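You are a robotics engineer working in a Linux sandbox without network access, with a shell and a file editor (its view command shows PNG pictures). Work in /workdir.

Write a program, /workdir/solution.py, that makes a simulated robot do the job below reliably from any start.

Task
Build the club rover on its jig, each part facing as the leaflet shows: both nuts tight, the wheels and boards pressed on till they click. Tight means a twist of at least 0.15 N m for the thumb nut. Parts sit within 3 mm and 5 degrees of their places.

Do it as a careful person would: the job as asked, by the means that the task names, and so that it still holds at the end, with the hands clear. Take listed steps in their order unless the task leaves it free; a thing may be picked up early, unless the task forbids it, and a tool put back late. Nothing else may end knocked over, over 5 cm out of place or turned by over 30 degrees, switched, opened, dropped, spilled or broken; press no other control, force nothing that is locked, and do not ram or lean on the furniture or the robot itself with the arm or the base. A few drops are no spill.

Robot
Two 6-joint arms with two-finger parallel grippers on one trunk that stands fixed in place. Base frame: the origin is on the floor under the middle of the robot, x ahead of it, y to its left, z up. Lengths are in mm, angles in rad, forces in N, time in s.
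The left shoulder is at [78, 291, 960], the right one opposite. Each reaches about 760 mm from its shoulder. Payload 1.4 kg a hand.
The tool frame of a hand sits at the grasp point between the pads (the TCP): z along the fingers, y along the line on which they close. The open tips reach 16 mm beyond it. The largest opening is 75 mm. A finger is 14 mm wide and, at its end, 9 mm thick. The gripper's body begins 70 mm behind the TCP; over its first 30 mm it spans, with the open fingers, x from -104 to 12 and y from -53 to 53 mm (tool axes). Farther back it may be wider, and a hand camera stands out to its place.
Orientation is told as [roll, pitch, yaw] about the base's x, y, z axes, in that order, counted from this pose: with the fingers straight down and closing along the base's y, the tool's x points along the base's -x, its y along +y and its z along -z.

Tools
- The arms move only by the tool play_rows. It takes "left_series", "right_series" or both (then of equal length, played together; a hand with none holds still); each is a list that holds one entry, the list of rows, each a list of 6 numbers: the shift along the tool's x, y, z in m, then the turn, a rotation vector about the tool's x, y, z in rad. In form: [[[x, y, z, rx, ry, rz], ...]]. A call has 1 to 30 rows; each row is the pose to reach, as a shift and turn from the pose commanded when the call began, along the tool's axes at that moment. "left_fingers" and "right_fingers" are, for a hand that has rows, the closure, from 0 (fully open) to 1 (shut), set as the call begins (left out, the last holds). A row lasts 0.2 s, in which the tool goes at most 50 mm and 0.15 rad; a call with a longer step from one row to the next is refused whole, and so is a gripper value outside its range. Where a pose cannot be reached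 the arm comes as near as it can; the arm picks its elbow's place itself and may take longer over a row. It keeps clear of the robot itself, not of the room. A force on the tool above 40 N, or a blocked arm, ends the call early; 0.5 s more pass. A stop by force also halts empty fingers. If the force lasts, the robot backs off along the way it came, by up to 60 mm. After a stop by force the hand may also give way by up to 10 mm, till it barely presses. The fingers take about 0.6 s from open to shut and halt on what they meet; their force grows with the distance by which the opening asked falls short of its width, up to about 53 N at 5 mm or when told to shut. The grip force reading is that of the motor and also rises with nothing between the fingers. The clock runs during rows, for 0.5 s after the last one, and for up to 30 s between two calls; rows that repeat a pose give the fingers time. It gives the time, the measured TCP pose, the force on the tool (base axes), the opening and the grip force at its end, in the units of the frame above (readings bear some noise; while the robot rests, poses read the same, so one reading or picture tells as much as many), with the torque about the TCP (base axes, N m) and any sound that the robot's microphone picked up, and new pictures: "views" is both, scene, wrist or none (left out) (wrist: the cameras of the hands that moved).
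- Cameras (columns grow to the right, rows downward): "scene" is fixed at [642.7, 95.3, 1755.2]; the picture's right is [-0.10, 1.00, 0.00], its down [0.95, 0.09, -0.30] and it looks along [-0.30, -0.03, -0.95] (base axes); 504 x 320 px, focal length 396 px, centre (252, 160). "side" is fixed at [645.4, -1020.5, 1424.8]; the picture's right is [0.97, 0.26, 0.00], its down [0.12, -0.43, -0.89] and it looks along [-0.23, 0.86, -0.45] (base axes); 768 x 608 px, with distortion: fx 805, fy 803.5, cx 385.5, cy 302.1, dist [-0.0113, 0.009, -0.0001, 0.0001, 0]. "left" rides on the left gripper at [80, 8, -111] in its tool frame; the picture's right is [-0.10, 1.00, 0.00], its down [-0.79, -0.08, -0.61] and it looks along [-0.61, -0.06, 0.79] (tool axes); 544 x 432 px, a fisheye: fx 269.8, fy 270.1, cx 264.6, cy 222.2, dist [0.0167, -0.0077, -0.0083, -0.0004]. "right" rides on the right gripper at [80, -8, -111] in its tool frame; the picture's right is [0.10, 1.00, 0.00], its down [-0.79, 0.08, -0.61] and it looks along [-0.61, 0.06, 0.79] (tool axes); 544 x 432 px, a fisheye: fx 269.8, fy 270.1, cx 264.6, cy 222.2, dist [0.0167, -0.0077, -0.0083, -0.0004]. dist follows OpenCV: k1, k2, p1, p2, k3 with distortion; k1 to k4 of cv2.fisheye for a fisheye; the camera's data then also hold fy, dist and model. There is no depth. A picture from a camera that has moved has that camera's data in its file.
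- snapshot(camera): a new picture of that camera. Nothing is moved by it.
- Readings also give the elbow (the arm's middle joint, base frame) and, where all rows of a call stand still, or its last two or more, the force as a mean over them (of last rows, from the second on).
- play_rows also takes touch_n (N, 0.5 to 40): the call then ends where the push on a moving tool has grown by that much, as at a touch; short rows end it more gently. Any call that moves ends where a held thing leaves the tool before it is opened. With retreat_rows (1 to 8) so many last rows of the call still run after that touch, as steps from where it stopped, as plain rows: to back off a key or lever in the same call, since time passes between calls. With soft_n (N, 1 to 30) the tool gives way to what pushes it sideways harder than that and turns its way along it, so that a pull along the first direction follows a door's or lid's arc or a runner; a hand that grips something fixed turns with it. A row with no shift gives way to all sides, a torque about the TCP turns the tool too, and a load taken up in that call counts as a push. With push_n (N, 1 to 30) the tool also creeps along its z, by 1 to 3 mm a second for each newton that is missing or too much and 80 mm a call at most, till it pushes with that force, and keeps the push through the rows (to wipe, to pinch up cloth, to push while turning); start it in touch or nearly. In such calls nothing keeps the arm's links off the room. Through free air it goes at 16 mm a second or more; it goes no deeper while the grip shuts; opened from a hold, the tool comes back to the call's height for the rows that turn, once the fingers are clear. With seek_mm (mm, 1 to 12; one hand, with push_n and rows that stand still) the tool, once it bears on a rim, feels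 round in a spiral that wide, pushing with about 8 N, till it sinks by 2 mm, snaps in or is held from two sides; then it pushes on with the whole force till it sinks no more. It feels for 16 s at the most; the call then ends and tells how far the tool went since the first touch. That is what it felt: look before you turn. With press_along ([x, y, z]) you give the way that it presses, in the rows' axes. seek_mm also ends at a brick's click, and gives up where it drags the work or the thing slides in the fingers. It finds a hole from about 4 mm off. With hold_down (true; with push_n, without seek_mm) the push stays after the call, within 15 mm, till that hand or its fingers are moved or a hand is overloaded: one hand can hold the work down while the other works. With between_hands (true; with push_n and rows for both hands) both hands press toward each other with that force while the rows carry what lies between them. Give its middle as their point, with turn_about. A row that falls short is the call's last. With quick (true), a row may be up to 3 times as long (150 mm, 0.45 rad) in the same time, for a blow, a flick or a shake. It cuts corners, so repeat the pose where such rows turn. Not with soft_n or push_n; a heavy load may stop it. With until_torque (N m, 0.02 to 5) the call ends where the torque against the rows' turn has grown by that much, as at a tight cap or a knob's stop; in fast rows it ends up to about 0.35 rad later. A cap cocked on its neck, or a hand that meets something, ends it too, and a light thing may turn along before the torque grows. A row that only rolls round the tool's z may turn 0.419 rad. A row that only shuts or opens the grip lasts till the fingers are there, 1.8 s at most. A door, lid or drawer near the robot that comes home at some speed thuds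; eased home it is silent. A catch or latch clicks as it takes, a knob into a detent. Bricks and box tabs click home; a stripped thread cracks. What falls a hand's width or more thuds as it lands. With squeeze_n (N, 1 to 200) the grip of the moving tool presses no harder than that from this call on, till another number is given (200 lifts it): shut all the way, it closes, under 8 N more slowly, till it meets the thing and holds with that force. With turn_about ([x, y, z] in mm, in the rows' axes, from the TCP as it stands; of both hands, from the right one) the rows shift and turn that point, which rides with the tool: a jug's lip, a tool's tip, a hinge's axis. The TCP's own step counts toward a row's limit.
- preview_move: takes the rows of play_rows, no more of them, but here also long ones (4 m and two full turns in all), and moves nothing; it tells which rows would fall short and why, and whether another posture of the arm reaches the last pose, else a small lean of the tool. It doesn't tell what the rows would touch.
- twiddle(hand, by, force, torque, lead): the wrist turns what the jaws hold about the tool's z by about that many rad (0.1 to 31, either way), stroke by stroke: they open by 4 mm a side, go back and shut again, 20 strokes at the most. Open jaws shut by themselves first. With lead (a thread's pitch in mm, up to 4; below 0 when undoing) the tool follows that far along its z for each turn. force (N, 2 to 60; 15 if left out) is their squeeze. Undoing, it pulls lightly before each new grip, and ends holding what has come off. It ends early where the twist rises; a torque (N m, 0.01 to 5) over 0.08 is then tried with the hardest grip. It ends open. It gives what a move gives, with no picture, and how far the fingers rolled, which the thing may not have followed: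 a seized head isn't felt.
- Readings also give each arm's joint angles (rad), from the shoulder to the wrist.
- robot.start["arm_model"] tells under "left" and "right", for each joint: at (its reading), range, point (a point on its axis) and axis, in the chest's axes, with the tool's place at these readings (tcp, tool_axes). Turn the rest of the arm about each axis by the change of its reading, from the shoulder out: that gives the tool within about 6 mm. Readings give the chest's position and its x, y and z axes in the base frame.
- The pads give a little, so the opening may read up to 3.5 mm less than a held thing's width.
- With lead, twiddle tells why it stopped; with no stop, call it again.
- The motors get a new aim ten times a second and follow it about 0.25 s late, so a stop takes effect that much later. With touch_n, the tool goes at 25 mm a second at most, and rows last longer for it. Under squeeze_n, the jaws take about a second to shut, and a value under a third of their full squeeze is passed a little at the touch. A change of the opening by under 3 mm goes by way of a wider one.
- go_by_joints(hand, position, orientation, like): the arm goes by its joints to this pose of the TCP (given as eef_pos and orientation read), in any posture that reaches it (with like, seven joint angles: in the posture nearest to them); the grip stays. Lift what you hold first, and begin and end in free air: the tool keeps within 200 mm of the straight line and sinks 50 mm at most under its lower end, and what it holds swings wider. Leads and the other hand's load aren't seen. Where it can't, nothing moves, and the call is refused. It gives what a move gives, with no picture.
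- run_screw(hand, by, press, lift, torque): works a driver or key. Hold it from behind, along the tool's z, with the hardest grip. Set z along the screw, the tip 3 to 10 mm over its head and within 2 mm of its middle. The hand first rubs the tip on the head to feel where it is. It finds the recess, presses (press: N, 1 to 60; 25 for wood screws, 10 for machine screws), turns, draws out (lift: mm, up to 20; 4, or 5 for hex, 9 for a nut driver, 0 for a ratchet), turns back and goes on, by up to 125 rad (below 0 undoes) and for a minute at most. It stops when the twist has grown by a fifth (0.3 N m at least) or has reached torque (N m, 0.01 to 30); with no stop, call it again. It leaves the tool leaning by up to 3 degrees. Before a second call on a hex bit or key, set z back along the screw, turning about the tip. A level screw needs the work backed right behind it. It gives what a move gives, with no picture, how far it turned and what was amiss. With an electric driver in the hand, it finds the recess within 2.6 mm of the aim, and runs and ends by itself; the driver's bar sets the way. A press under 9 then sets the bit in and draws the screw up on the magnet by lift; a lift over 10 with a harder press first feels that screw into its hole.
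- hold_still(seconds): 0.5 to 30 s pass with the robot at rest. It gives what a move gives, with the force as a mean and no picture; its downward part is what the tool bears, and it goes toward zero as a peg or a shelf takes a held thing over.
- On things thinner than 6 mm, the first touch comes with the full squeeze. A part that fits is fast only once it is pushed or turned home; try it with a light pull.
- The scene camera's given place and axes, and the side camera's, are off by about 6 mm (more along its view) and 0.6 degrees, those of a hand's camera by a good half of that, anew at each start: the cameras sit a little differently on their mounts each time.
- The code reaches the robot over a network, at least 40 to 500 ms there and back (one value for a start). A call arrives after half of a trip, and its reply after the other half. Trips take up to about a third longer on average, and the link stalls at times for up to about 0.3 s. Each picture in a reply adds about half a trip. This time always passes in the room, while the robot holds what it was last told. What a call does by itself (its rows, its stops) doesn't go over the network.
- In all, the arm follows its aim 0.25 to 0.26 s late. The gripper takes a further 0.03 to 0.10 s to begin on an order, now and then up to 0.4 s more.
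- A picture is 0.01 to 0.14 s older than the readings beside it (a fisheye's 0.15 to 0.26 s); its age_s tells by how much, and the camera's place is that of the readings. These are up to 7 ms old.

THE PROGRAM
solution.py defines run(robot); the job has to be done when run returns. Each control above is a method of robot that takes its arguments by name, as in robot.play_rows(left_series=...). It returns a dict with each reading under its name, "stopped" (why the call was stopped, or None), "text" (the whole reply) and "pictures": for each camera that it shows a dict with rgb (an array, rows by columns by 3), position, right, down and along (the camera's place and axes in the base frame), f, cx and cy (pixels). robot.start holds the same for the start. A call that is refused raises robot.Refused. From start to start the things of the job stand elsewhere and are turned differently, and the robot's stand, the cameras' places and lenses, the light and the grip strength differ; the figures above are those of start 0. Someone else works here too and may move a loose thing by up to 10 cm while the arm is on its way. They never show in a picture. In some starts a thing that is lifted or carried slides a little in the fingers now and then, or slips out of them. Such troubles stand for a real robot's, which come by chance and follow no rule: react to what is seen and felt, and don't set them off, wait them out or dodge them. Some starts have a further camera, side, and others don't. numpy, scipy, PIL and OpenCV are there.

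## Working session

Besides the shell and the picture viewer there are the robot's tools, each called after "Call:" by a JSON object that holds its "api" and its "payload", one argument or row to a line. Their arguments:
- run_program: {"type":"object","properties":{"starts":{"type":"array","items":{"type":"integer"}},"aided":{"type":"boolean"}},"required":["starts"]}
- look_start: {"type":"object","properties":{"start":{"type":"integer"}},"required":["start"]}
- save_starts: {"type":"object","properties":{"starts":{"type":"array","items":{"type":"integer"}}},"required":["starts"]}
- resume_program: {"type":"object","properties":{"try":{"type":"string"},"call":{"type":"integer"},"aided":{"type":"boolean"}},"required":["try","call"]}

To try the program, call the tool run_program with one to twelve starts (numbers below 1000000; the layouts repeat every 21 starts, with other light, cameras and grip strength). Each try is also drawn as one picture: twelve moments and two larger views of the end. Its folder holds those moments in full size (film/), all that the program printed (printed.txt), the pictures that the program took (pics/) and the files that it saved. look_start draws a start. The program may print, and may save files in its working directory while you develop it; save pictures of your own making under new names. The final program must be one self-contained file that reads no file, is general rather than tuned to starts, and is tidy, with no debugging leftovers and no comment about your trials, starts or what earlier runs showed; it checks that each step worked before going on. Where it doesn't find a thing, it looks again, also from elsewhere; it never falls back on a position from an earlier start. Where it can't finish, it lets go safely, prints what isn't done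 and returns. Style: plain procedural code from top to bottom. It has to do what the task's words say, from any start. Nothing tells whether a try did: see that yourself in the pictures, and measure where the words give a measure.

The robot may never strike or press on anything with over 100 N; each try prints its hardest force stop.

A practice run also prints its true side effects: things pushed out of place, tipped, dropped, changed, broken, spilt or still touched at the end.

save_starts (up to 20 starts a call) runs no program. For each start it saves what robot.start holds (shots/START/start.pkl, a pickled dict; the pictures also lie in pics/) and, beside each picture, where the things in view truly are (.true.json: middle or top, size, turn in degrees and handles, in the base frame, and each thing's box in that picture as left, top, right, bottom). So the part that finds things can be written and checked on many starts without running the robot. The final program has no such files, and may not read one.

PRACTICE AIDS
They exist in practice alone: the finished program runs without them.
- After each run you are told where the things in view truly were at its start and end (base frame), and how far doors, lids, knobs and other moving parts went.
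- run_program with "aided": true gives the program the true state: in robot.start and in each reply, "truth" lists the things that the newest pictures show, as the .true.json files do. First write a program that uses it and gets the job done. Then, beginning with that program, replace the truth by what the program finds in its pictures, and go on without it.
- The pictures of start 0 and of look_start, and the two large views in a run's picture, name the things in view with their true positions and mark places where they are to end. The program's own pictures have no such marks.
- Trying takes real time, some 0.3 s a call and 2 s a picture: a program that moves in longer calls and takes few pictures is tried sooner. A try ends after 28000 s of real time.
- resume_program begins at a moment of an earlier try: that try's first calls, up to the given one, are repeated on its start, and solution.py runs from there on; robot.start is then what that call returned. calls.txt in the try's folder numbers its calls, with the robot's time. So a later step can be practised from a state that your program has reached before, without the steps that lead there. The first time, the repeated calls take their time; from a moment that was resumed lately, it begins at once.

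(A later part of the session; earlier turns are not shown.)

```bash
cd /workdir; cat dev/src/c_parts.py dev/src/g_clear.py dev/src/l_turn.py
```

```text
# ---------------------------------------------------------------- the parts, each in the axes that it has when built in

def battery_solids():
    solids = [box("black", 31.8, 57.6, (-10, -2))] + frame("black", (-15.9, 15.9), (-28.8, 28.8), (-2, 5.3), 1.5)
    for side in SIDES:
        solids += [rod("cell", 1, (side * 7.4, 1.5), (-side * 24.9, 14.4), (side * 12.8, 14.4)),
                   rod("copper", 1, (side * 7.4, 1.5), (side * 12.8, 14.4), (side * 24.9, 14.4))]
    return solids


def bevelled(paint, width, height, bevel, y):
    x, z = width / 2, height / 2
    ring = [(x, z - bevel), (x - bevel, z), (bevel - x, z), (-x, z - bevel)]
    ring += [(-a, -b) for a, b in ring]
    return loft(paint, *[[(a, at, b) for a, b in ring] for at in y])


def motor_solids():
    return [bevelled("yellow", 18.8, 21.8, 1, (-3.7, 32)), box("yellow", 8.6, (-15, -3.7), 21.6),
            bevelled("steel", 15, 18.8, 3.4, (-27, -3.7)), bevelled("black", 16.3, 18.7, 1, (-31.2, -27)),
            rod("white", 0, (SHAFT_Y, 0), (9.4, 7.5), (15, 7.5), sides=12),
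            rod("white", 0, (SHAFT_Y, 0), (15, 4.7), (22.8, 4.7), sides=12)]


def clamp_solids():
    return [box("red", 108, 22, 8)] + [rod("hole", 2, (side * 27.1, 0), (-4.02, 6.3), (4.02, 6.3), sides=12) for side in SIDES]


def nut_solids():
    return [rod("brass", 2, (0, 0), (-2, 22.7), (6.4, 22.7), (7, 21.5), sides=24), rod("brass", 2, (0, 0), (-7, 13), (-2, 13)),
            rod("bore", 2, (0, 0), (-7.02, 5.5), (7.02, 5.5), sides=10)]


def wheel_solids():
    return [rod("black", 0, (0, 0), (-8, 52), (-6, 56), (6, 56), (8, 52), sides=32),
            rod("orange", 0, (0, 0), (0, 41.7), (8.02, 41.7), sides=24), rod("hub", 0, (0, 0), (-8.02, 41.4), (0, 41.4), sides=24)]


def controller_solids():
    solids = [box("green", 43.9, 52, (-1.6, 0)), box("steel", 12.7, (10, 25.5), (0, 9)),
              box("black", 12.9, about(-6.1, 12.9), (0, 1.5)), box("red", about(12, 4.6), about(-18.2, 4.6), (0, 2.8))]
    for side in SIDES:
        x = side * CONTROLLER_SOCKET[0]
        solids += [box("black", about(x, 6.8), 42.5, (-8.6, -1.6)), box("gold", about(x, 0.8), 39, (-14.7, -8.6))]
    return solids


def line_sensor_solids():
    return [box("maroon", 75.8, 28.7, (-1.6, 0)), box("black", 75.6, (-14, -2.9), (-24.6, -1.6)),
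            box("black", 24.2, about(10.7, 6.5), (-8.6, -1.6)), box("gold", 19, about(10.7, 0.8), (-14.7, -8.6))
            ] + [box("trimmer", about(14 * place, 4.7), about(-7.6, 4.7), (0, 2.9)) for place in range(-2, 3)]


def sonar_solids():
    solids = [box("teal", 45.1, 1.6, 21), box("black", 13.6, (-8, 3.5), (-14.6, -10.5)), box("gold", 8.8, 0.8, (-20.8, -14.6)),
              box("black", 26, (0.8, 1.1), 7)]
    for side in SIDES:
        solids += [rod("steel", 1, (side * 13.1, 0), (-12.5, 14.6), (-11.6, 15.8), (-0.8, 15.8)),
                   rod("mesh", 1, (side * 13.1, 0), (-12.52, 12.2), (-12, 12.2))]
    return solids


# The room that a finger takes, in steps: z from and to, back edge, thickness.
FINGER_STEPS = ((5.5, 16, -7, 9), (-13, 5.5, -31, 10), (-30, -13, -52, 17), (-44, -30, -62, 22))


def body_blocks(gap):
    """The room that the fingers' bases, the gripper's body, the wrist and the camera take: x, half width and z of each block."""
    return (((-97, 8), gap / 2 + 24, (-70, -44)), ((-104, 12), max(54, gap / 2 + 24), (-100, -70)), ((-95, 5), 50, (-200, -100)),
            ((66, 90), 17, (-136, -104)), ((92, 104), 17, (-136, -121)), ((12, 66), 12, (-130, -112)))


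def pad_points(gap, outside=True):
    """Points on the bulk of both fingers, or on their inner faces alone, in the tool's frame."""
    points = []
    for start, end, back, thick in FINGER_STEPS:
        for z in np.arange(end, start, -6.2 if end > 0 else -9):
            for x in np.linspace(back, 7, int((7 - back) / (4.6 - min(z, 0) / 8)) + 1):
                points += [(x, side * (gap / 2 + y * thick), z) for side in SIDES for y in ((0, 0.5, 1) if outside else (0,))]
    return np.array(points)


def body_points(gap):
    """Points on the gripper's body, its camera and the wrist, in the tool's frame."""
    points = []
    for x, y, z in body_blocks(gap):
        counts = [int((b - a) / 22) + 2 for a, b in (x, (-y, y), z)]
        grid = np.stack(np.meshgrid(*[np.linspace(0, 1, count) for count in counts]), -1).reshape(-1, 3)
        grid = grid[((grid == 0) | (grid == 1)).any(1)]
        points.append(grid * (x[1] - x[0], 2 * y, z[1] - z[0]) + (x[0], -y, z[0]))
    return np.concatenate(points)


def distance_to_gripper(points, gap):
    """Lower bound of each point's distance from a gripper whose fingers open a little from this gap."""
    blocks = [(x, (0, y), z) for x, y, z in body_blocks(gap + 8)]
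    blocks += [((back, 7), (gap / 2, gap / 2 + thick + 4), (start, end)) for start, end, back, thick in FINGER_STEPS]
    x, y, z = points[..., 0], np.abs(points[..., 1]), points[..., 2]
    return np.min([np.max([np.abs(at - np.mean(span)) - np.ptp(span) / 2 for at, span in zip((x, y, z), block)], 0) for block in blocks], 0)


def grasps_of(shape, pinches):
    """Tool poses in a part's frame, their widths and costs. A pinch is an axis, a width, a cost and spots to hold."""
    poses, widths, costs = [], [], []
    for axis, width, cost, spots in pinches:
        skin = np.r_[pad_points(width + 4.2, False), pad_points(width + 11, False)]
        for rank, spot in enumerate(spots):
            for way in SIDES:
                start = pose_of(np.roll(np.diag([1.0, way, way]), axis - 1, 0), spot)
                for depth in (4, 8, 12):
                    tools = start @ turn(1, np.radians(np.arange(0, 360, 5))) @ shift(0, 0, -depth)
                    tools = tools[distance_to(shape, carry(tools, skin)).min(1) > 1.8]
                    tools = tools[distance_to(shape, carry(tools, body_points(width)[::3])).min(1) > 6]
                    poses += list(tools)
                    widths += [width] * len(tools)
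                    costs += [cost + 0.5 * rank / len(spots) + (depth / 12) ** 2 * 0.5] * len(tools)
    return Record(poses=np.array(poses), widths=np.array(widths), costs=np.array(costs))


def resting_poses(shape, turns):
    """The ways in which a part can lie on a level floor through the origin, each with the angle that tips it over."""
    volumes = np.array([ConvexHull(solid.corners).volume for solid in shape.solids])
    weight_at = volumes @ shape.middles / volumes.sum()
    rests = []
    for plane in np.unique(ConvexHull(shape.corners).equations.round(5), axis=0):
        axes = Rotation.align_vectors([(0, 0, -1)], [plane[:3]])[0].as_matrix()
        height = -(plane[:3] @ weight_at + plane[3])
        pose = pose_of(axes, (0, 0, height)) @ shift(-weight_at)
        corners = carry(pose, shape.corners)
        margin = -ConvexHull(corners[corners[:, 2] < 0.1, :2], qhull_options="QJ").equations[:, 2].max()
        rests.append(Record(pose=pose, tipping=np.degrees(np.arctan2(margin, height))))
    kept = []
    for rest in sorted(rests, key=lambda rest: -rest.tipping):
        if rest.tipping > 1 and all(((other.pose @ turns)[:, 2, :3] @ rest.pose[2, :3]).max() < 0.985 for other in kept):
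            kept.append(rest)
    return kept


def new_kind(name, solids, telling, pinches, turns=(EYE,), round_about=None):
    """`turns` leave the part as it is; a round part may turn freely about one axis."""
    shape = model(solids, 1.5)
    if round_about is not None:
        turns = turn(round_about, np.radians(np.arange(0, 360, 15)))
    return Record(name=name, shape=shape, turns=np.array(turns), round_about=round_about, pinches=pinches, grasps=None,
                  telling=telling.split(), looks=None,
                  rests=resting_poses(shape, np.array(turns)),
                  middle=(shape.corners.min(0) + shape.corners.max(0)) / 2, radius=np.ptp(shape.corners, axis=0).max() / 2)


SHAFT_Y = 20.3
HALF_TURNS = [turn(axis, np.pi) for axis in range(3)]
BATTERY = new_kind("battery holder", battery_solids(), "cell copper",
                   [(0, 32, 0, [(0, y, z) for y in (0, -12, -20, -26) for z in (1, 3)]), (1, 57.5, 0, [(0, 0, 1)])], (EYE, HALF_TURNS[2]))
MOTOR = new_kind("motor", motor_solids(), "yellow",
                 [(0, 18.8, 0, [(0, y, z) for y in (0, -13, -20, -25, -29) for z in (1.5, -2)]), (2, 22.2, 0, [(0, 4, 0)])])
CLAMP = new_kind("clamp", clamp_solids(), "red", [(1, 22, 0, [(x, 0, 0) for x in (0, 12, -12, 44, -44)])], [EYE] + HALF_TURNS)
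NUT = new_kind("thumb nut", nut_solids(), "brass", [(1, 22.7, 0, [(0, 0, 3), (0, 0, 5)])], round_about=2)
WHEEL = new_kind("wheel", wheel_solids(), "black orange", [(1, 56, 0, [(0, 0, 0), (3, 0, 0)]), (0, 16, 2.5, [(0, 0, 24)])], round_about=0)
CONTROLLER = new_kind("controller", controller_solids(), "green",
                      [(0, 43.9, 0, [(0, y, -1) for y in (0, -8, 8, -17, 17)]), (1, 52, 0, [(x, 0, -1) for x in (0, 8, -8, 15, -15)])])
LINE_SENSOR = new_kind("line sensor", line_sensor_solids(), "maroon",
                       [(1, 28.7, 0, [(x, 0, -2) for x in (0, 14, -14, 28, -28)]),
                        (2, 27.5, 0.5, [(x, -8.5, -10.85) for x in (7, -7, 21, -21, 34, -34)])])
SONAR = new_kind("sonar", sonar_solids(), "teal",
                 [(0, 45.1, 0, [(0, -1, 2), (0, -1, 6)]), (1, 13.4, 0, [(x, -5.8, z) for x in (15, -15) for z in (2, 5)]),
                  (2, 21, 0, [(x, -1, 0) for x in (17, -17, 20, -20)]), (2, 15.8, 0.3, [(x, y, 0) for x in (14, -14) for y in (-9, -11)])])


def new_parts():
    """The parts in the leaflet's order, each with its place, the way that it goes in and how far."""
    def part(kind, home, stroke, drop, sink=2.6, forces=(2,), way=(0, 0, -1), side=0, plug=(0, 0, 0), foot=None):
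        return Record(kind=kind, name={-1: "left ", 0: "", 1: "right "}[side] + kind.name, home=home, stroke=stroke, drop=drop,
                      sink=sink, forces=forces, way=np.array(way, float), side=side, plug=np.array(plug, float), foot=foot,
                      clicks=len(forces) > 1, pose=None, spot=None, views=[], plain=False,
                      done=False, fast=False, turns=0, presses=0, tries=0)
    axle, board = DECK + 11.2, SOCKET_TOP + 8.6
    parts = [part(BATTERY, shift(*BATTERY_BAY, DECK + 10), 5.5, 2, foot=(16, 29, 10))]
    parts += [part(MOTOR, shift(side * MOTOR_BAY[0], MOTOR_BAY[1], axle) @ turn(1, np.pi * (side < 0)), 5.5, 2, side=side,
                   foot=(9.4, 32.3, 11.2)) for side in SIDES]
    parts += [part(CLAMP, shift(0, STUD[1], DECK + 26.4), 18, 7)]
    parts += [part(NUT, shift(side * STUD[0], STUD[1], DECK + 37.4), 10, 4, side=side) for side in SIDES]
    parts += [part(WHEEL, shift(side * 70.0, MOTOR_BAY[1] + SHAFT_Y, axle) @ turn(2, np.pi * (side < 0)), 7, 0, 4, (2, 3.5, 5, 7),
                   (-side, 0, 0), side)
              for side in SIDES]
    parts += [part(CONTROLLER, shift(0, CONTROLLER_SOCKET[1], board), 6, 2, forces=(2, 4, 7, 10), plug=(0, 0, -14)),
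              part(LINE_SENSOR, shift(0, LINE_SOCKET[1] - 10.7, board), 6, 2, forces=(2, 4, 7, 10), plug=(0, 10.7, -14)),
              part(SONAR, shift(*SONAR_SOCKET, SOCKET_TOP + 14.6), 6, 0, -1.5, (4, 7.5, 10.5, 13), plug=(0, 0, -20.8))]
    return parts


# ---------------------------------------------------------------- keeping clear

STANDOFF = 35.0
MAP_CORNER, MAP_SIZE = np.array([-700, -620]), (1400, 1100)
PLATE_FRONT = 178.0
ROBOT_PLATE = model([box("grey", (-200, PLATE_FRONT), 930, (794, 858))] + [
    rod("grey", 2, ARM_FOOT[hand][:2], (858, 130), (1010, 130), sides=8) for hand in HANDS], 50)
STUD_ROOM = model([rod("steel", 2, (side * STUD[0], STUD[1]), (DECK, 13), (STUD_TOP + 1, 13), sides=8) for side in SIDES], 50)
LEAFLET = model([box("paper", 432, (7 * n - 3, 200), (TABLE, TABLE + 12 * n + 12)) for n in range(23)], 50)
WRIST_MOTOR = rod("grey", 0, (0, 74), (-100, 64), (-70, 64), (-40, 64), sides=8)
CLUTTER = model([box("black", (400, 640), (75, 500), (TABLE, 800)), box("black", (-520, -385), (85, 300), (TABLE, 753))], 50)


def heights_of(job, things, without):
    """Heights of these things and of the parts, a cell a millimetre."""
    things = things + [(part.kind.shape, part.pose) for part in job.parts if part.pose is not None and not any(part is p for p in without)]
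    tops = [carry(pose, solid.corners) for shape, pose in things for solid in shape.solids]
    heights = np.full(MAP_SIZE[::-1], TABLE, np.float32)
    for corners in sorted(tops, key=lambda corners: corners[:, 2].max()):
        outline_ = cv2.convexHull(np.round(corners[:, :2] - MAP_CORNER).astype(np.int32))
        cv2.fillConvexPoly(heights, outline_, float(max(TABLE, corners[:, 2].max())))
    return heights


def floor_map(job, without):
    """Heights of what a part may lie on."""
    return heights_of(job, [(job.setting, EYE)], without)


def height_map(job, without=()):
    """Heights of all that a hand must stay above: exactly, with a small margin and with a wider one."""
    things = [(job.setting, EYE), (STUD_ROOM, job.chassis), (CLUTTER, EYE), (ROBOT_PLATE, inverse(job.jig))]
    heights = heights_of(job, things + [(LEAFLET, pose) for pose in job.leaflet], without)
    return [cv2.dilate(heights, np.ones((size, size))) for size in (1, 7, 25)]


def clearance(heights, poses, points):
    """Least height above the map of points that ride on each pose."""
    places = carry(poses.astype(np.float32), points.astype(np.float32))
    cells = np.clip((places[..., :2] - MAP_CORNER + 0.5).astype(np.int32), 0, np.array(MAP_SIZE) - 1)
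    return (places[..., 2] - heights[cells[..., 1], cells[..., 0]]).min(-1)


def wrist_room(job, arm, q, heights):
    """Least height above the map of the wrist's motor, which stands out behind the hand."""
    wrists = stand_pose(job, arm, arm.errors) @ link_poses(arm.hand, q + joint_errors(q, arm.errors))[2]
    return clearance(heights, wrists, WRIST_MOTOR.corners)


def opening_for(width):
    return min(75.0, width + 14)


def reach_cost(job, arm, tools, maps):
    q, room = solve(job, arm, tools)
    room[room > 0] *= wrist_room(job, arm, q[room > 0], maps[1]) > 10
    return np.where(room > 0.045, 0.06 / np.maximum(room, 0.01), np.inf)


def grasp_table(job, arm, grasps, poses, maps, slack, lift):
    """The cost of each grasp on a part at each of these poses (infinite: it can't be had), and the tool's poses.

    The fingers need `slack` of room on each side, and the hand must also reach the pose shifted by `lift`.
    """
    tools = poses[:, None] @ grasps.poses
    cost = np.where(tools[..., 2, 2] < -0.45, grasps.costs + 1 + tools[..., 2, 2], np.inf)
    for change in (lambda t: t, lambda t: shift(lift) @ t, lambda t: t @ shift(0, 0, -STANDOFF)):
        left = np.isfinite(cost)
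        cost[left] += reach_cost(job, arm, change(tools[left]), maps) / 3
    for width in np.unique(grasps.widths):
        for points, tight, wide, need in hand_hull(width, slack):
            left = np.isfinite(cost) & (grasps.widths == width)
            if left.any():
                cost[left] += np.where(clearance(maps[tight], tools[left], points) > need, 0, np.inf)
                left &= np.isfinite(cost)
                cost[left] += np.clip(1 - clearance(maps[wide], tools[left], points) / (4 * need), 0, 1) * 0.7
    return cost, tools


@lru_cache(None)
def hand_hull(width, slack):
    """Points on the gripper's body and on its fingers, each with the maps to check them on and the room they need."""
    gap = min(75, width + 2 * slack)
    return (body_points(gap), 1, 2, 3), (np.r_[pad_points(gap), pad_points(width, False)[:30]], 0, 1, 1)


def grasp_costs(job, arm, grasps, poses, maps, slack=5, lift=(0, 0, 25)):
    """For each grasp its least cost on a part at any of these poses, and the part's pose that gives it."""
    cost = grasp_table(job, arm, grasps, poses, maps, slack, lift)[0]
    return cost.min(0), poses[cost.argmin(0)]


# ---------------------------------------------------------------- tightening a nut

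NUT_OPENING, NUT_TWIST = 38.0, 0.22
THREAD_PITCH, THREAD_LENGTH = 0.8, 4.6


def plan_strokes(job, part):
    """The arm and grasp that can turn a nut farthest, with the nut's poses along one clockwise stroke."""
    maps, grasps = height_map(job, [part]), grasps_for(NUT)
    seat = job.chassis @ shift(0, 0, 2.5) @ part.home
    poses, best = seat @ turn(2, -np.radians(np.arange(0, 720, 6))), None
    for arm in job.arms.values():
        cost, tools = grasp_table(job, arm, grasps, poses[:60], maps, (NUT_OPENING - 22.7) / 2, (0, 0, 6))
        cost, swing = np.r_[cost, cost], np.tile(solve(job, arm, tools)[0][..., 5], (2, 1))
        for length in range(24, 5, -1):
            windows = np.lib.stride_tricks.sliding_window_view(np.arange(120), length)[:60]
            total = cost[windows].mean(1) + cost[windows].max(1) / 2 + 40 / length
            total[np.abs(np.diff(swing[windows], axis=1)).max(1) > 0.5] = np.inf
            first, grasp = np.unravel_index(total.argmin(), total.shape)
            if total[first, grasp] < (best.cost if best else np.inf):
                best = Record(cost=total[first, grasp], arm=arm, grasp=grasps.poses[grasp], poses=poses[windows[first]])
    if best is None:
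        raise Trouble(f"no hand can turn the {part.name}")
    return best


def stroke_angles(job, plan):
    """The nut's angle at each row of a stroke: gently at first, and slower where the elbow has to swing."""
    elbow = joints_for(job, plan.arm, plan.poses @ plan.grasp)[:, 2]
    run = np.r_[0, np.cumsum(np.maximum(np.abs(np.diff(elbow)) / 0.11, 0.78))]
    return np.interp(np.r_[0, 0.4, np.linspace(1.1, run[-1], min(int(run[-1]) + 1, 29))], run, np.radians(6) * np.arange(len(run)))


def stroke(job, arm, plan, height, push):
    """Turns the nut through one stroke and swings the open fingers back. Gives the angle turned, and whether the twist stopped it."""
    angles = stroke_angles(job, plan)
    nuts = shift(0, 0, height) @ job.chassis @ plan.start @ turn(2, -angles)
    q = joints_for(job, arm, nuts @ plan.grasp)
    for attempt in range(4):
        if attempt or np.abs((actual(job, arm) - nuts[0] @ plan.grasp)[:3, 3]).max() > 2.2:
            hover(job, arm, nuts[0] @ plan.grasp, 2.2, 2 + attempt)
        stay(job, arm, 2, 0, squeeze_n=50)
        if 19 < arm.gap < 25:
            break
        print(" miss", arm.gap, end="")  #dbg
        stay(job, arm, 2, NUT_OPENING)
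    else:
        raise Trouble("the nut is not between the fingers")
    rows = q + np.linspace(1, 0, len(q))[:, None] * arm.lead + [force_offset(job, arm, row, nuts[0, :3, 3], -push * UP) for row in q]
    reply = play(job, arm, rows[1:], until_torque=NUT_TWIST)
    reached = norm(q - arm.q).argmin()
    print(f" [{np.degrees(angles[reached]):.0f} {wrench(job, arm)[5]:.2f} g{arm.gap} z{(actual(job, arm) - nuts[reached] @ plan.grasp)[2, 3]:.1f}{' STOP' * bool(reply['stopped'])}]", end="")  #dbg
    back = (q + np.linspace(1, 0, len(q))[:, None] * arm.lead)[:reached:2][::-1]
    play(job, arm, np.r_[[q[reached]] * 2, back, q[:1] + arm.lead], NUT_OPENING, quick=True)
    learn_lead(job, arm, q[0], 0.4)
    return angles[reached], bool(reply["stopped"])


def tighten(job, part):
    """Turns a nut down, stroke by stroke, until it withstands the twist time after time.

    The joints' friction can feign a twist. So it takes more such stops in a row once one has proved false,
    or while the nut can't yet have come down the whole thread.
    """
    plan = plan_strokes(job, part)
    arm, plan.start = plan.arm, inverse(job.chassis) @ plan.poses[0]
    standoff = plan.poses[0] @ plan.grasp @ shift(0, 0, -STANDOFF)
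    print("## tighten", arm.hand, show(standoff), len(plan.poses) * 6, "t", job.robot.last["time_s"])  #dbg
    park(job, job.arms[OTHER[arm.hand]])
    travel_to(job, arm, standoff, NUT_OPENING)
    refit_chassis(job, [look(job, arm)])
    creep(job, arm, standoff @ shift(0, 0, STANDOFF - 14))
    turns, withstood, needed, height, part.fast = 0, 0, 2, way_to_go(job, part), False
    while not part.fast and turns < 9:
        left = np.clip(height - 2.3 - THREAD_PITCH * turns, 0, 2.5)
        angle, stopped = stroke(job, arm, plan, left, 1.5 if turns < 1 and height > 3 else 0.3)
        turns, part.turns = turns + angle / (2 * np.pi), part.turns + angle / (2 * np.pi)
        if withstood and not (stopped and angle < 0.6):
            withstood, needed = 0, min(needed + 1, 7)
        withstood += stopped
        part.fast = withstood >= (needed if part.turns * THREAD_PITCH > THREAD_LENGTH else 7)
    creep(job, arm, standoff, 5)
    print(" TIGHT", round(part.turns, 1), "t", job.robot.last["time_s"])  #dbg
    part.pose = job.chassis @ shift(0, 0, 1) @ part.home
    views = [look(job, arm)]
    views += [view for view in [watch(job, arm, part)] if view]
    refit_chassis(job, views)
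    check_place(job, part, views)
```

```bash
cd /workdir; grep -n "" runs/055_start353/log.txt | cut -c1-260 | sed -n 1,140p
```

```text
1:leaflet [  0. 185.] 0 3.43 0.37
2: find right wheel [-208.   88.  760.] [0.21 1.23 1.14]
3:CKPT 0 31 t 67.5
4:CKPT E 31 t 67.5
5:## battery holder left 32.0 cY t45@139 cX t45@90 3.1 t 67.5
6: refit 0.46 [1.   0.52 1.42] True [0.3 0.3 0.1 0.  0.  1. ] close [-0.4  0.9  0.8]  gap 30.5 32.0
7: grip 0.5 116 [-1.2 -0.1  0.7 -0.4 -2.3  0.3]
8: watch 310 0.0 [-0.7 -0.5 -0.5] [anew 0.31 0.32 1478 [-0.39 -0.94  2.53 -0.   -0.   -0.  ]] grip 0.48 327 [-1.4 -0.1  1.5 -0.2  0.2  0.5]
9:  hover [ 1 -1] [ 0.7 -2.  -4.1] level [-0.3 -1.2  2.6] end [-1.3 -1.1 -1.8  0.2  0.9  0.2] True
10:  push 2.0 [-1.3 -1.1 -1.5]
11: END 0.56 [-0.3  0.2  1.5] chassis [ 0.  -0.2 -0.1] []
12:CKPT 1 54 t 139.0
13:## left motor left 18.8 cX t15@90 cX t15@90 2.3 t 139.0
14: refit 0.54 [0.99 0.56 2.25] True [-0.3  0.1 -0.2 -0.   0.   0.1] close [-0.6  0.8  0. ]  gap 17.7 18.8
15: grip 0.48 170 [-0.2 -0.7  0.7  0.1  0.   1.2]
16: watch 370 0.1 [-0.8 -0.3 -0.5] grip 0.48 346 [-0.7 -0.1  0.5  0.1  0.1  0.3]
17:  hover [1 1] [0.  1.2 1.6] level [ 0.8 -0.  -2.3] end [-1.3 -0.5 -3.1 -0.3  0.9  0.3] True
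18:  push 2.0 [-0.8 -1.4 -3.5]
19: END 0.51 [-1.1  0.6  2.4] chassis [-0.  -0.2  0.1] []
20:CKPT 2 75 t 174.1
21:## right motor left 18.8 cX t5@90 cY t5@30 5.8 t 174.1
22: refit 0.56 [0.99 0.54 2.41] True [-0.4  0.1  0.2 -0.  -0.  -0.5] close [-0.1 -0.5 -0.8]  gap 17.7 18.8
23: grip 0.54 127 [-0.1  0.1  1.2 -0.7 -0.5 -0.2]
24: closely right motor [141. -57. 761.] [0.49 2.31 1.19]
25:## right motor right 18.8 cY t0@-115 cX t0@99 1.4 t 224.3
26: refit 0.53 [1.   0.58 2.47] True [-0.2  0.2 -0.  -0.  -0.  -0. ] close [0.3 0.5 0.8]  gap 17.8 18.8
27: grip 0.46 216 [ 1.6  0.1  0.2  0.6  4.  -0. ]
28: watch 370 0.1 [ 0.8  0.4 -0.3] grip 0.47 352 [-0.9 -1.7 -0.1 -1.1 -2.3 -2.3]
29:  hover [1 1] [ 0.7 -0.3 -1.5] level [ 2.8  0.  -0.9] end [ 1.  -1.9 -1.1 -1.2  0.5  1.1] True
30:  push 2.0 [ 0.8 -2.2 -1. ]
31: END 0.52 [-2.   0.7  4.1] chassis [-0.1 -0.4 -0.5] []
32:CKPT 3 119 t 265.3
33:## clamp right 22 cY t45@-179 cY t45@179 3.2 t 265.3
34: refit 0.49 [1.   0.47 2.24] True [-0.1  0.1  0.1 -0.6  0.   0.1] close [-1.   0.2  0.7]  gap 20.4 22
35: grip 0.57 29 [ 6.2  0.1  9.9  0.1 12.5 -0.2]
36: watch 260 0.0 [ 0.5  0.7 -0.5] grip 0.42 127 [-6.9 -1.1 -3.2  0.7 -7.8  0.2]
37:  hover [ 0.6 -1.  13.6 -0.2  0.3  0.1]  [-0.5 -0.6 11. ]  [-0.6  0.7 11. ]  [-2.4  0.9 11.1]  [-2.7 -0.6 11.6]  [-1.  -0.9 11.6]  [ 0.4  2.7 11.1]  [-3.1 -0.5 11.4]  False
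38: grip 0.48 124 [ 2.5  1.6 -4.7 -0.6 -1.  -0.8]
39:  hover [ 0.2  0.1 13.8  0.  -0.1  0.1]  [-1.4  2.6 11.4]  [-2.  -0.  11.7]  [-1.3  2.  11.5]  [-2.2  0.4 11.8]  [-1.4 -0.4 11.9]  [ 0.8  2.5 12. ]  [-6.  -1.8 11.5]  False
40: grip 0.51 126 [-0.6  0.4 -0.1  0.  -0.3 -0.3]
41:  hover [-1.1  1.1 14.4 -0.1 -0.1 -0.2]  [-2.9  1.9 12.1]  [-3.   1.5 12.3]  [-2.8  1.  12.6]  [-1.3  0.5 12.9]  [ 0.7  3.9 12.2]  [-2.5 -1.3 12.2]  [ 0.4  3.8 12.5]  [-4.8 -0.4 12.3]  False
42: grip 0.51 127 [ 0.1  0.2 -0.1  0.  -0.  -0.2]
43:  hover [ 0.2 -0.7 13.4 -0.2  0.   0.2]  [-0.3 -0.7 12.3]  [-0.   2.2 12.4]  [-1.1  1.  12.2]  [-1.1 -0.  12.4]  [-0.5  2.1 12.4]  [-1.4  0.  12.3]  False
44: grip 0.52 129 [ 0.3 -0.2 -0.1 -0.3  0.2  0.6]
45:  hover [ 0.7  1.3 15.1  0.3  0.2  0.1]  [-0.3  1.4 12.1]  [-1.1  0.5 12.2]  [-1.7  2.7 12.4]  [-2.4  0.7 12.3]  [-2.1 -0.1 13. ]  [-1.1  0.  12.8]  [ 1.   2.8 12.4]  [-5.7 -2.1 12.2]  False
46: grip 0.51 127 [-0.1  0.2 -0.1  0.  -0.  -0.3]
47:  hover [ 0.6 -0.2 13.9 -0.2 -0.1 -0. ]  [-1.5  0.9 12. ]  [-1.6  0.7 12.4]  [-0.9  1.9 12.4]  [-1.7 -0.7 12.5]  [-0.3  2.5 12.2]  [-4.3 -0.4 12.1]  False
48: grip 0.55 127 [-0.   0.1  0.1 -0.3  0.1  0.3]
49:  hover [-1.  -0.1 14.1 -0.1 -0.1  0. ]  [-3.4  0.3 11.7]  [-3.4  0.6 12. ]  [-3.1  1.6 12.5]  [-0.9 -0.6 12. ]  [-4.3  5.8 11.9]  [-4.4  1.  12.8]  [-0.9 -0.1 12.5]  [ 2.2  4.5 12.4]  [-7.7 -1.7 11.8]  False
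50: grip 0.51 128 [ 0.1 -0.3 -0.1  0.2 -0.   0.1]
51:  hover [ 1.2 -1.  13.5  0.   0.1  0.1]  [ 1.  -1.1 12. ]  [-2.  -0.2 11.9]  [-1.8  0.2 11.8]  [-2.5 -1.5 12. ]  [-0.7  2.2 12.2]  [-3.6 -1.3 12.2]  False
52:the clamp does not go in; trying again
53: grip 0.7 22 [-0.  -0.2  0.   0.2 -0.1 -0.3]
54: closely clamp [140. -40. 793.] [0.55 1.84 1.68]
55:## clamp right 24.0 cX t5@-122 LOOSE 4.5 4.5 t 478.1
56: refit 0.48 [1.   0.49 2.07] True [-0.2  0.2 -0.   0.  -0.   0.1] close [-0.1  0.2  1.1] 4.2 gap 21.1 24.0
57: grip 0.39 107 [ 0.1  0.1 -1.3  0.6 -0.5  0.2]
58: grip 0.53 108 [-0.1  0.1  0.1 -0.1 -0.   0. ]
59: closely clamp [140. -40. 754.] [0.44 3.07 1.46]
60:## clamp left 24.0 cY t0@134 LOOSE 4.5 4.5 t 522.2
61: refit 0.48 [1.   0.57 2.85] True [ 0.  -0.1 -0.1  0.  -0.   0. ] close [ 0.3 -0.4 -0.1] 5.0 gap 21.1 24.0
62: grip 0.52 100 [-1.3 -0.1 -1.7  1.   0.1 -0.2]
63: grip 0.66 100 [-0.  -0.   0.3 -0.   0.1  0. ]
64: closely clamp [-140.  -90.  757.] [  0.55   3.69 202.59]
65:## clamp left 24.0 cY t0@-63 LOOSE 4.5 4.5 t 572.2
66: refit 0.57 [1.   0.64 2.75] True [ 0.1  0.1 -0.1 -0.   0.  -0. ] close [ 0.2 -0.   0.9] 4.5 gap 21.3 24.0
67: grip 0.68 100 [ 0.4 -0.1 -2.2 -0.6  0.1 -0.4]
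68: grip 0.7 101 [ 0.2 -0.1 -0.4 -0.1  0.2  0.2]
69: closely clamp [-140.  -90.  757.] [0.58 3.45 1.55]
70:## clamp left 24.0 cY t0@-152 LOOSE 4.5 4.5 t 612.4
71: refit 0.59 [1.   0.62 2.76] True [ 0.1  0.1 -0.  -0.   0.  -0. ] close [-0.   0.2 -0.7] 5.7 gap 20.7 24.0
72: grip 0.72 93 [-0.3 -0.3 -1.1  1.2 -0.1 -0.2]
73: grip 0.65 94 [-0.   0.1 -0.1 -0.   0.1  0.1]
74: closely clamp [-140.  -90.  757.] [0.54 3.7  1.23]
75:## clamp left 24.0 cY t1@157 LOOSE 4.5 4.5 t 660.5
76: refit 0.54 [1.   0.55 2.8 ] True [ 0.2 -0.  -0.1  0.  -0.  -0. ] close [ 0.3 -0.2  0.8] 4.8 gap 21.1 24.0
77: grip 0.59 102 [ 0.3 -0.3 -1.5  0.9  0.3 -0. ]
78: grip 0.66 101 [ 0.1 -0.1 -0.  -0.1 -0.1 -0.1]
79: closely clamp [-140.  -90.  754.] [0.56 3.22 1.51]
80:## clamp left 24.0 cY t0@-62 LOOSE 4.5 4.5 t 706.2
81: refit 0.53 [1.   0.53 2.83] True [ 0.1 -0.1 -0.   0.  -0.  -0. ] close [ 0.4 -0.3  0.9] 4.7 gap 21.2 24.0
82: grip 0.61 96 [ 2.2 -0.2 -2.9 -0.6  0.9 -0.1]
83: grip 0.63 97 [ 0.1  0.1 -0.2  0.  -0.3 -0. ]
84:GAVE UP the clamp could not be built in
85:CKPT 4 363 t 747.7
86: closely left thumb nut [-223.  157.  747.] [0.48 2.16 1.01]
87: closely left thumb nut [-226.  159.  747.] [0.55 1.82 1.24]
88:## left thumb nut left 24.0 cX t54@104 LOOSE -0.4 10.1 t 778.2
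89: refit 0.48 [0.45 0.38 1.01] True [-1.7  1.8 -1.1 -2.4  0.8 -0.3]a pose is out of the left arm's reach; trying again
90: closely left thumb nut [-225.  159.  746.] [0.6  2.1  1.52]
91:## left thumb nut left 24.0 cX t54@105 LOOSE -0.9 10.8 t 817.4
92: refit 0.48 [0.62 0.63 0.72] True [ 0.1 -0.4  1.1 -7.1  0.8 -1. ]a pose is out of the left arm's reach; trying again
93: closely left thumb nut [-225.  159.  746.] [0.68 2.18 1.59]
94:## left thumb nut right 24.0 cY t55@164 LOOSE -0.7 10.8 t 859.6
95: refit 0.64 [0.93 0.64 1.68] True [-0.   0.2 -0.1  0.  -0.   0.5] close [0.1 0.6 0.5] 1.7  close [-0.7  0.1  0.2] 1.7  close [-0.1 -0.4 -0.1] 2.3 gap 22.3 24.0
96: grip 0.7 44 [ 1.   0.1 -1.8 -0.6 -0.1 -6.2]
97: grip 0.68 38 [ 0.5  0.1 -0.6  0.   0.6 -0.1]
98: closely left thumb nut [-100. -110.  757.] [0.59 1.44 1.63]
99:## left thumb nut right 22.7 cY t25@-172 cY t25@164 1.5 t 917.4
100: refit 0.64 [1.   0.77 2.07] True [ 0.1 -0.1 -0.   0.  -0.   1.1] close [0.4 0.1 0.5]  gap 21.2 22.7
101: grip 0.68 87 [1.2 0.4 1.2 0.1 0.8 0.1]
102: watch 370 0.2 [ 0.6  0.6 -0.5] grip 0.57 154 [-0.3 -0.5  0.1  0.4 -0.1  0.1]
103:  hover [ 0.3  0.3  7.7  0.1 -0.  -0.2]  [1.2 0.1 2.8]  True
104:  push 2.0 [ 1.4  0.3 -0.1]
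105: END 0.65 [4.3 0.1 0.9] chassis [ 0.3 -0.2 -0.5] []
106:## tighten right cY t15@-138 144 t 957.0
107: [138 0.11 g21.2 z-2.0] [138 0.12 g21.5 z-1.5] [138 0.09 g21.2 z0.3] [138 0.13 g21.7 z0.6] [138 0.03 g21.5 z0.8] [138 0.07 g20.9 z0.7] [138 0.12 g21.7 z0.9] [138 0.10 g21.2 z0.3] [138 0.10 g21.7 z-2.9] [138 0.09 g21.4 z-0.2] [138 0.08 g21.6 z0.3] [138 -0.0
108: watch 370 0.0 [ 0.1  0.8 -0.5] END 0.63 [-0.9  0.3  3.9] chassis [ 0.2 -0.2  0.1] []
109:CKPT 5 503 t 1163.6
110: closely right thumb nut [-95. -21. 757.] [0.63 1.79 1.17]
111:## right thumb nut right 22.7 cY t20@178 cY t20@165 1.4 t 1176.1
112: refit 0.55 [1.   0.69 2.33] True [ 0.2  0.1  0.1  0.  -0.  -0.2] close [ 0.8 -0.4  0.8]  gap 21.2 22.7
113: grip 0.58 65 [ 0.5  0.5 -1.  -0.   1.   0. ]
114: watch 370 0.2 [ 0.7  0.5 -0.5] grip 0.51 129 [-0.7 -0.2 -0.1  0.1 -0.2  0.1]
115:  hover [ 0.6 -0.3  7.3 -0.1 -0.1 -0. ]  [ 1.2 -1.6  1.8]  True
116:  push 2.0 [ 0.9 -1.7  0.8]
117: END 0.6 [4.3 0.3 3.1] chassis [ 0.4 -0.1 -0.6] []
118:## tighten right cY t5@-157 144 t 1213.5
119: [138 0.10 g21.6 z-0.3] [138 0.06 g21.4 z-3.1] [138 -0.07 g21.4 z-1.6] [138 0.04 g21.5 z-0.2] [138 0.09 g21.3 z-0.3] [138 0.08 g21.2 z0.1] [138 0.14 g21.4 z-0.0] [138 0.11 g21.7 z-1.2] [138 0.06 g21.4 z-0.5] [138 0.10 g21.8 z0.4] [138 0.08 g21.4 z-0.2] [13
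120: watch 370 0.0 [ 0.5  0.7 -0.5] END 0.67 [-0.8  0.4  1.9] chassis [ 0.2 -0.2  0.3] []
121:CKPT 6 594 t 1430.9
122:## left wheel left 56 cY t22@119 cY t18@124 3.0 t 1430.9
123: refit 0.75 [0.95 0.78 2.48] True [ 0.3 -0.4  0.5 -0.3 -0.  -0.1] close [ 0.1  0.5 -2.1]  gap 53.0 56
124: grip 0.64 197 [-1.  -0.3  1.   0.   0.   0.2]
125: watch 310 0.3 [-0.7 -0.5 -0.5] [anew 0.26 0.18 1061 [-10.08   4.31  -4.21   0.01   0.01   0.03]] grip 0.62 400 [ 0.8  0.4 -0.3 -0.1 -0.3 -0.1]
126:  hover [-8.4  0.8  0.1 -0.  -0.1  0.1]  [1.  0.3 0.6]  True
127:  push 2.0 [1.9 0.2 0.9] >> 616 ['heard: snap']   push 3.5 [3.6 1.2 2.2] 1
128: END 0.72 [ 0.9  4.  14.8] chassis [ 0.4 -0.4 -0.2] [1]
129:CKPT 7 622 t 1477.6
130:## right wheel right 56 cY t21@166 cY t25@-145 1.3 t 1477.6
131: refit 0.68 [0.94 0.64 1.95] True [-0.2 -0.2  0.4  0.4 -0.1  0.4] close [-0.5 -0.3 -0.3]  gap 54.6 56
132: grip 0.58 206 [ 0.3  0.6 -0.1 -0.   1.1 -0.4]
133: watch 310 0.1 [ 0.4  0.8 -0.5] grip 0.62 382 [-0.9 -0.9  0.3  0.4 -0.   0. ]
134:  hover [10.8  0.4 -0.3  0.3 -0.2  0.3]  [-0.9  0.3  0. ]  True
135:  push 2.0 [-3.1  0.4 -0.1] >> 640 ['heard: snap']   push 3.5 [-3.8 -0.4 -0.3] 1
136: END 0.67 [ 0.9  4.2 12.8] chassis [-0.  -0.   0.2] [1]
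137:CKPT 8 646 t 1521.7
138:## controller right 43.9 cX t15@51 cX t15@-89 2.4 t 1521.7
139: refit 0.47 [1.   0.53 1.52] True [ 0.2 -0.1  0.   0.   0.   0.3] close [ 0.9 -0.  -0.7]  gap 42.9 43.9
140: grip 0.45 194 [-3.2  0.6  0.2  0.1 -0.6  0.2]
```

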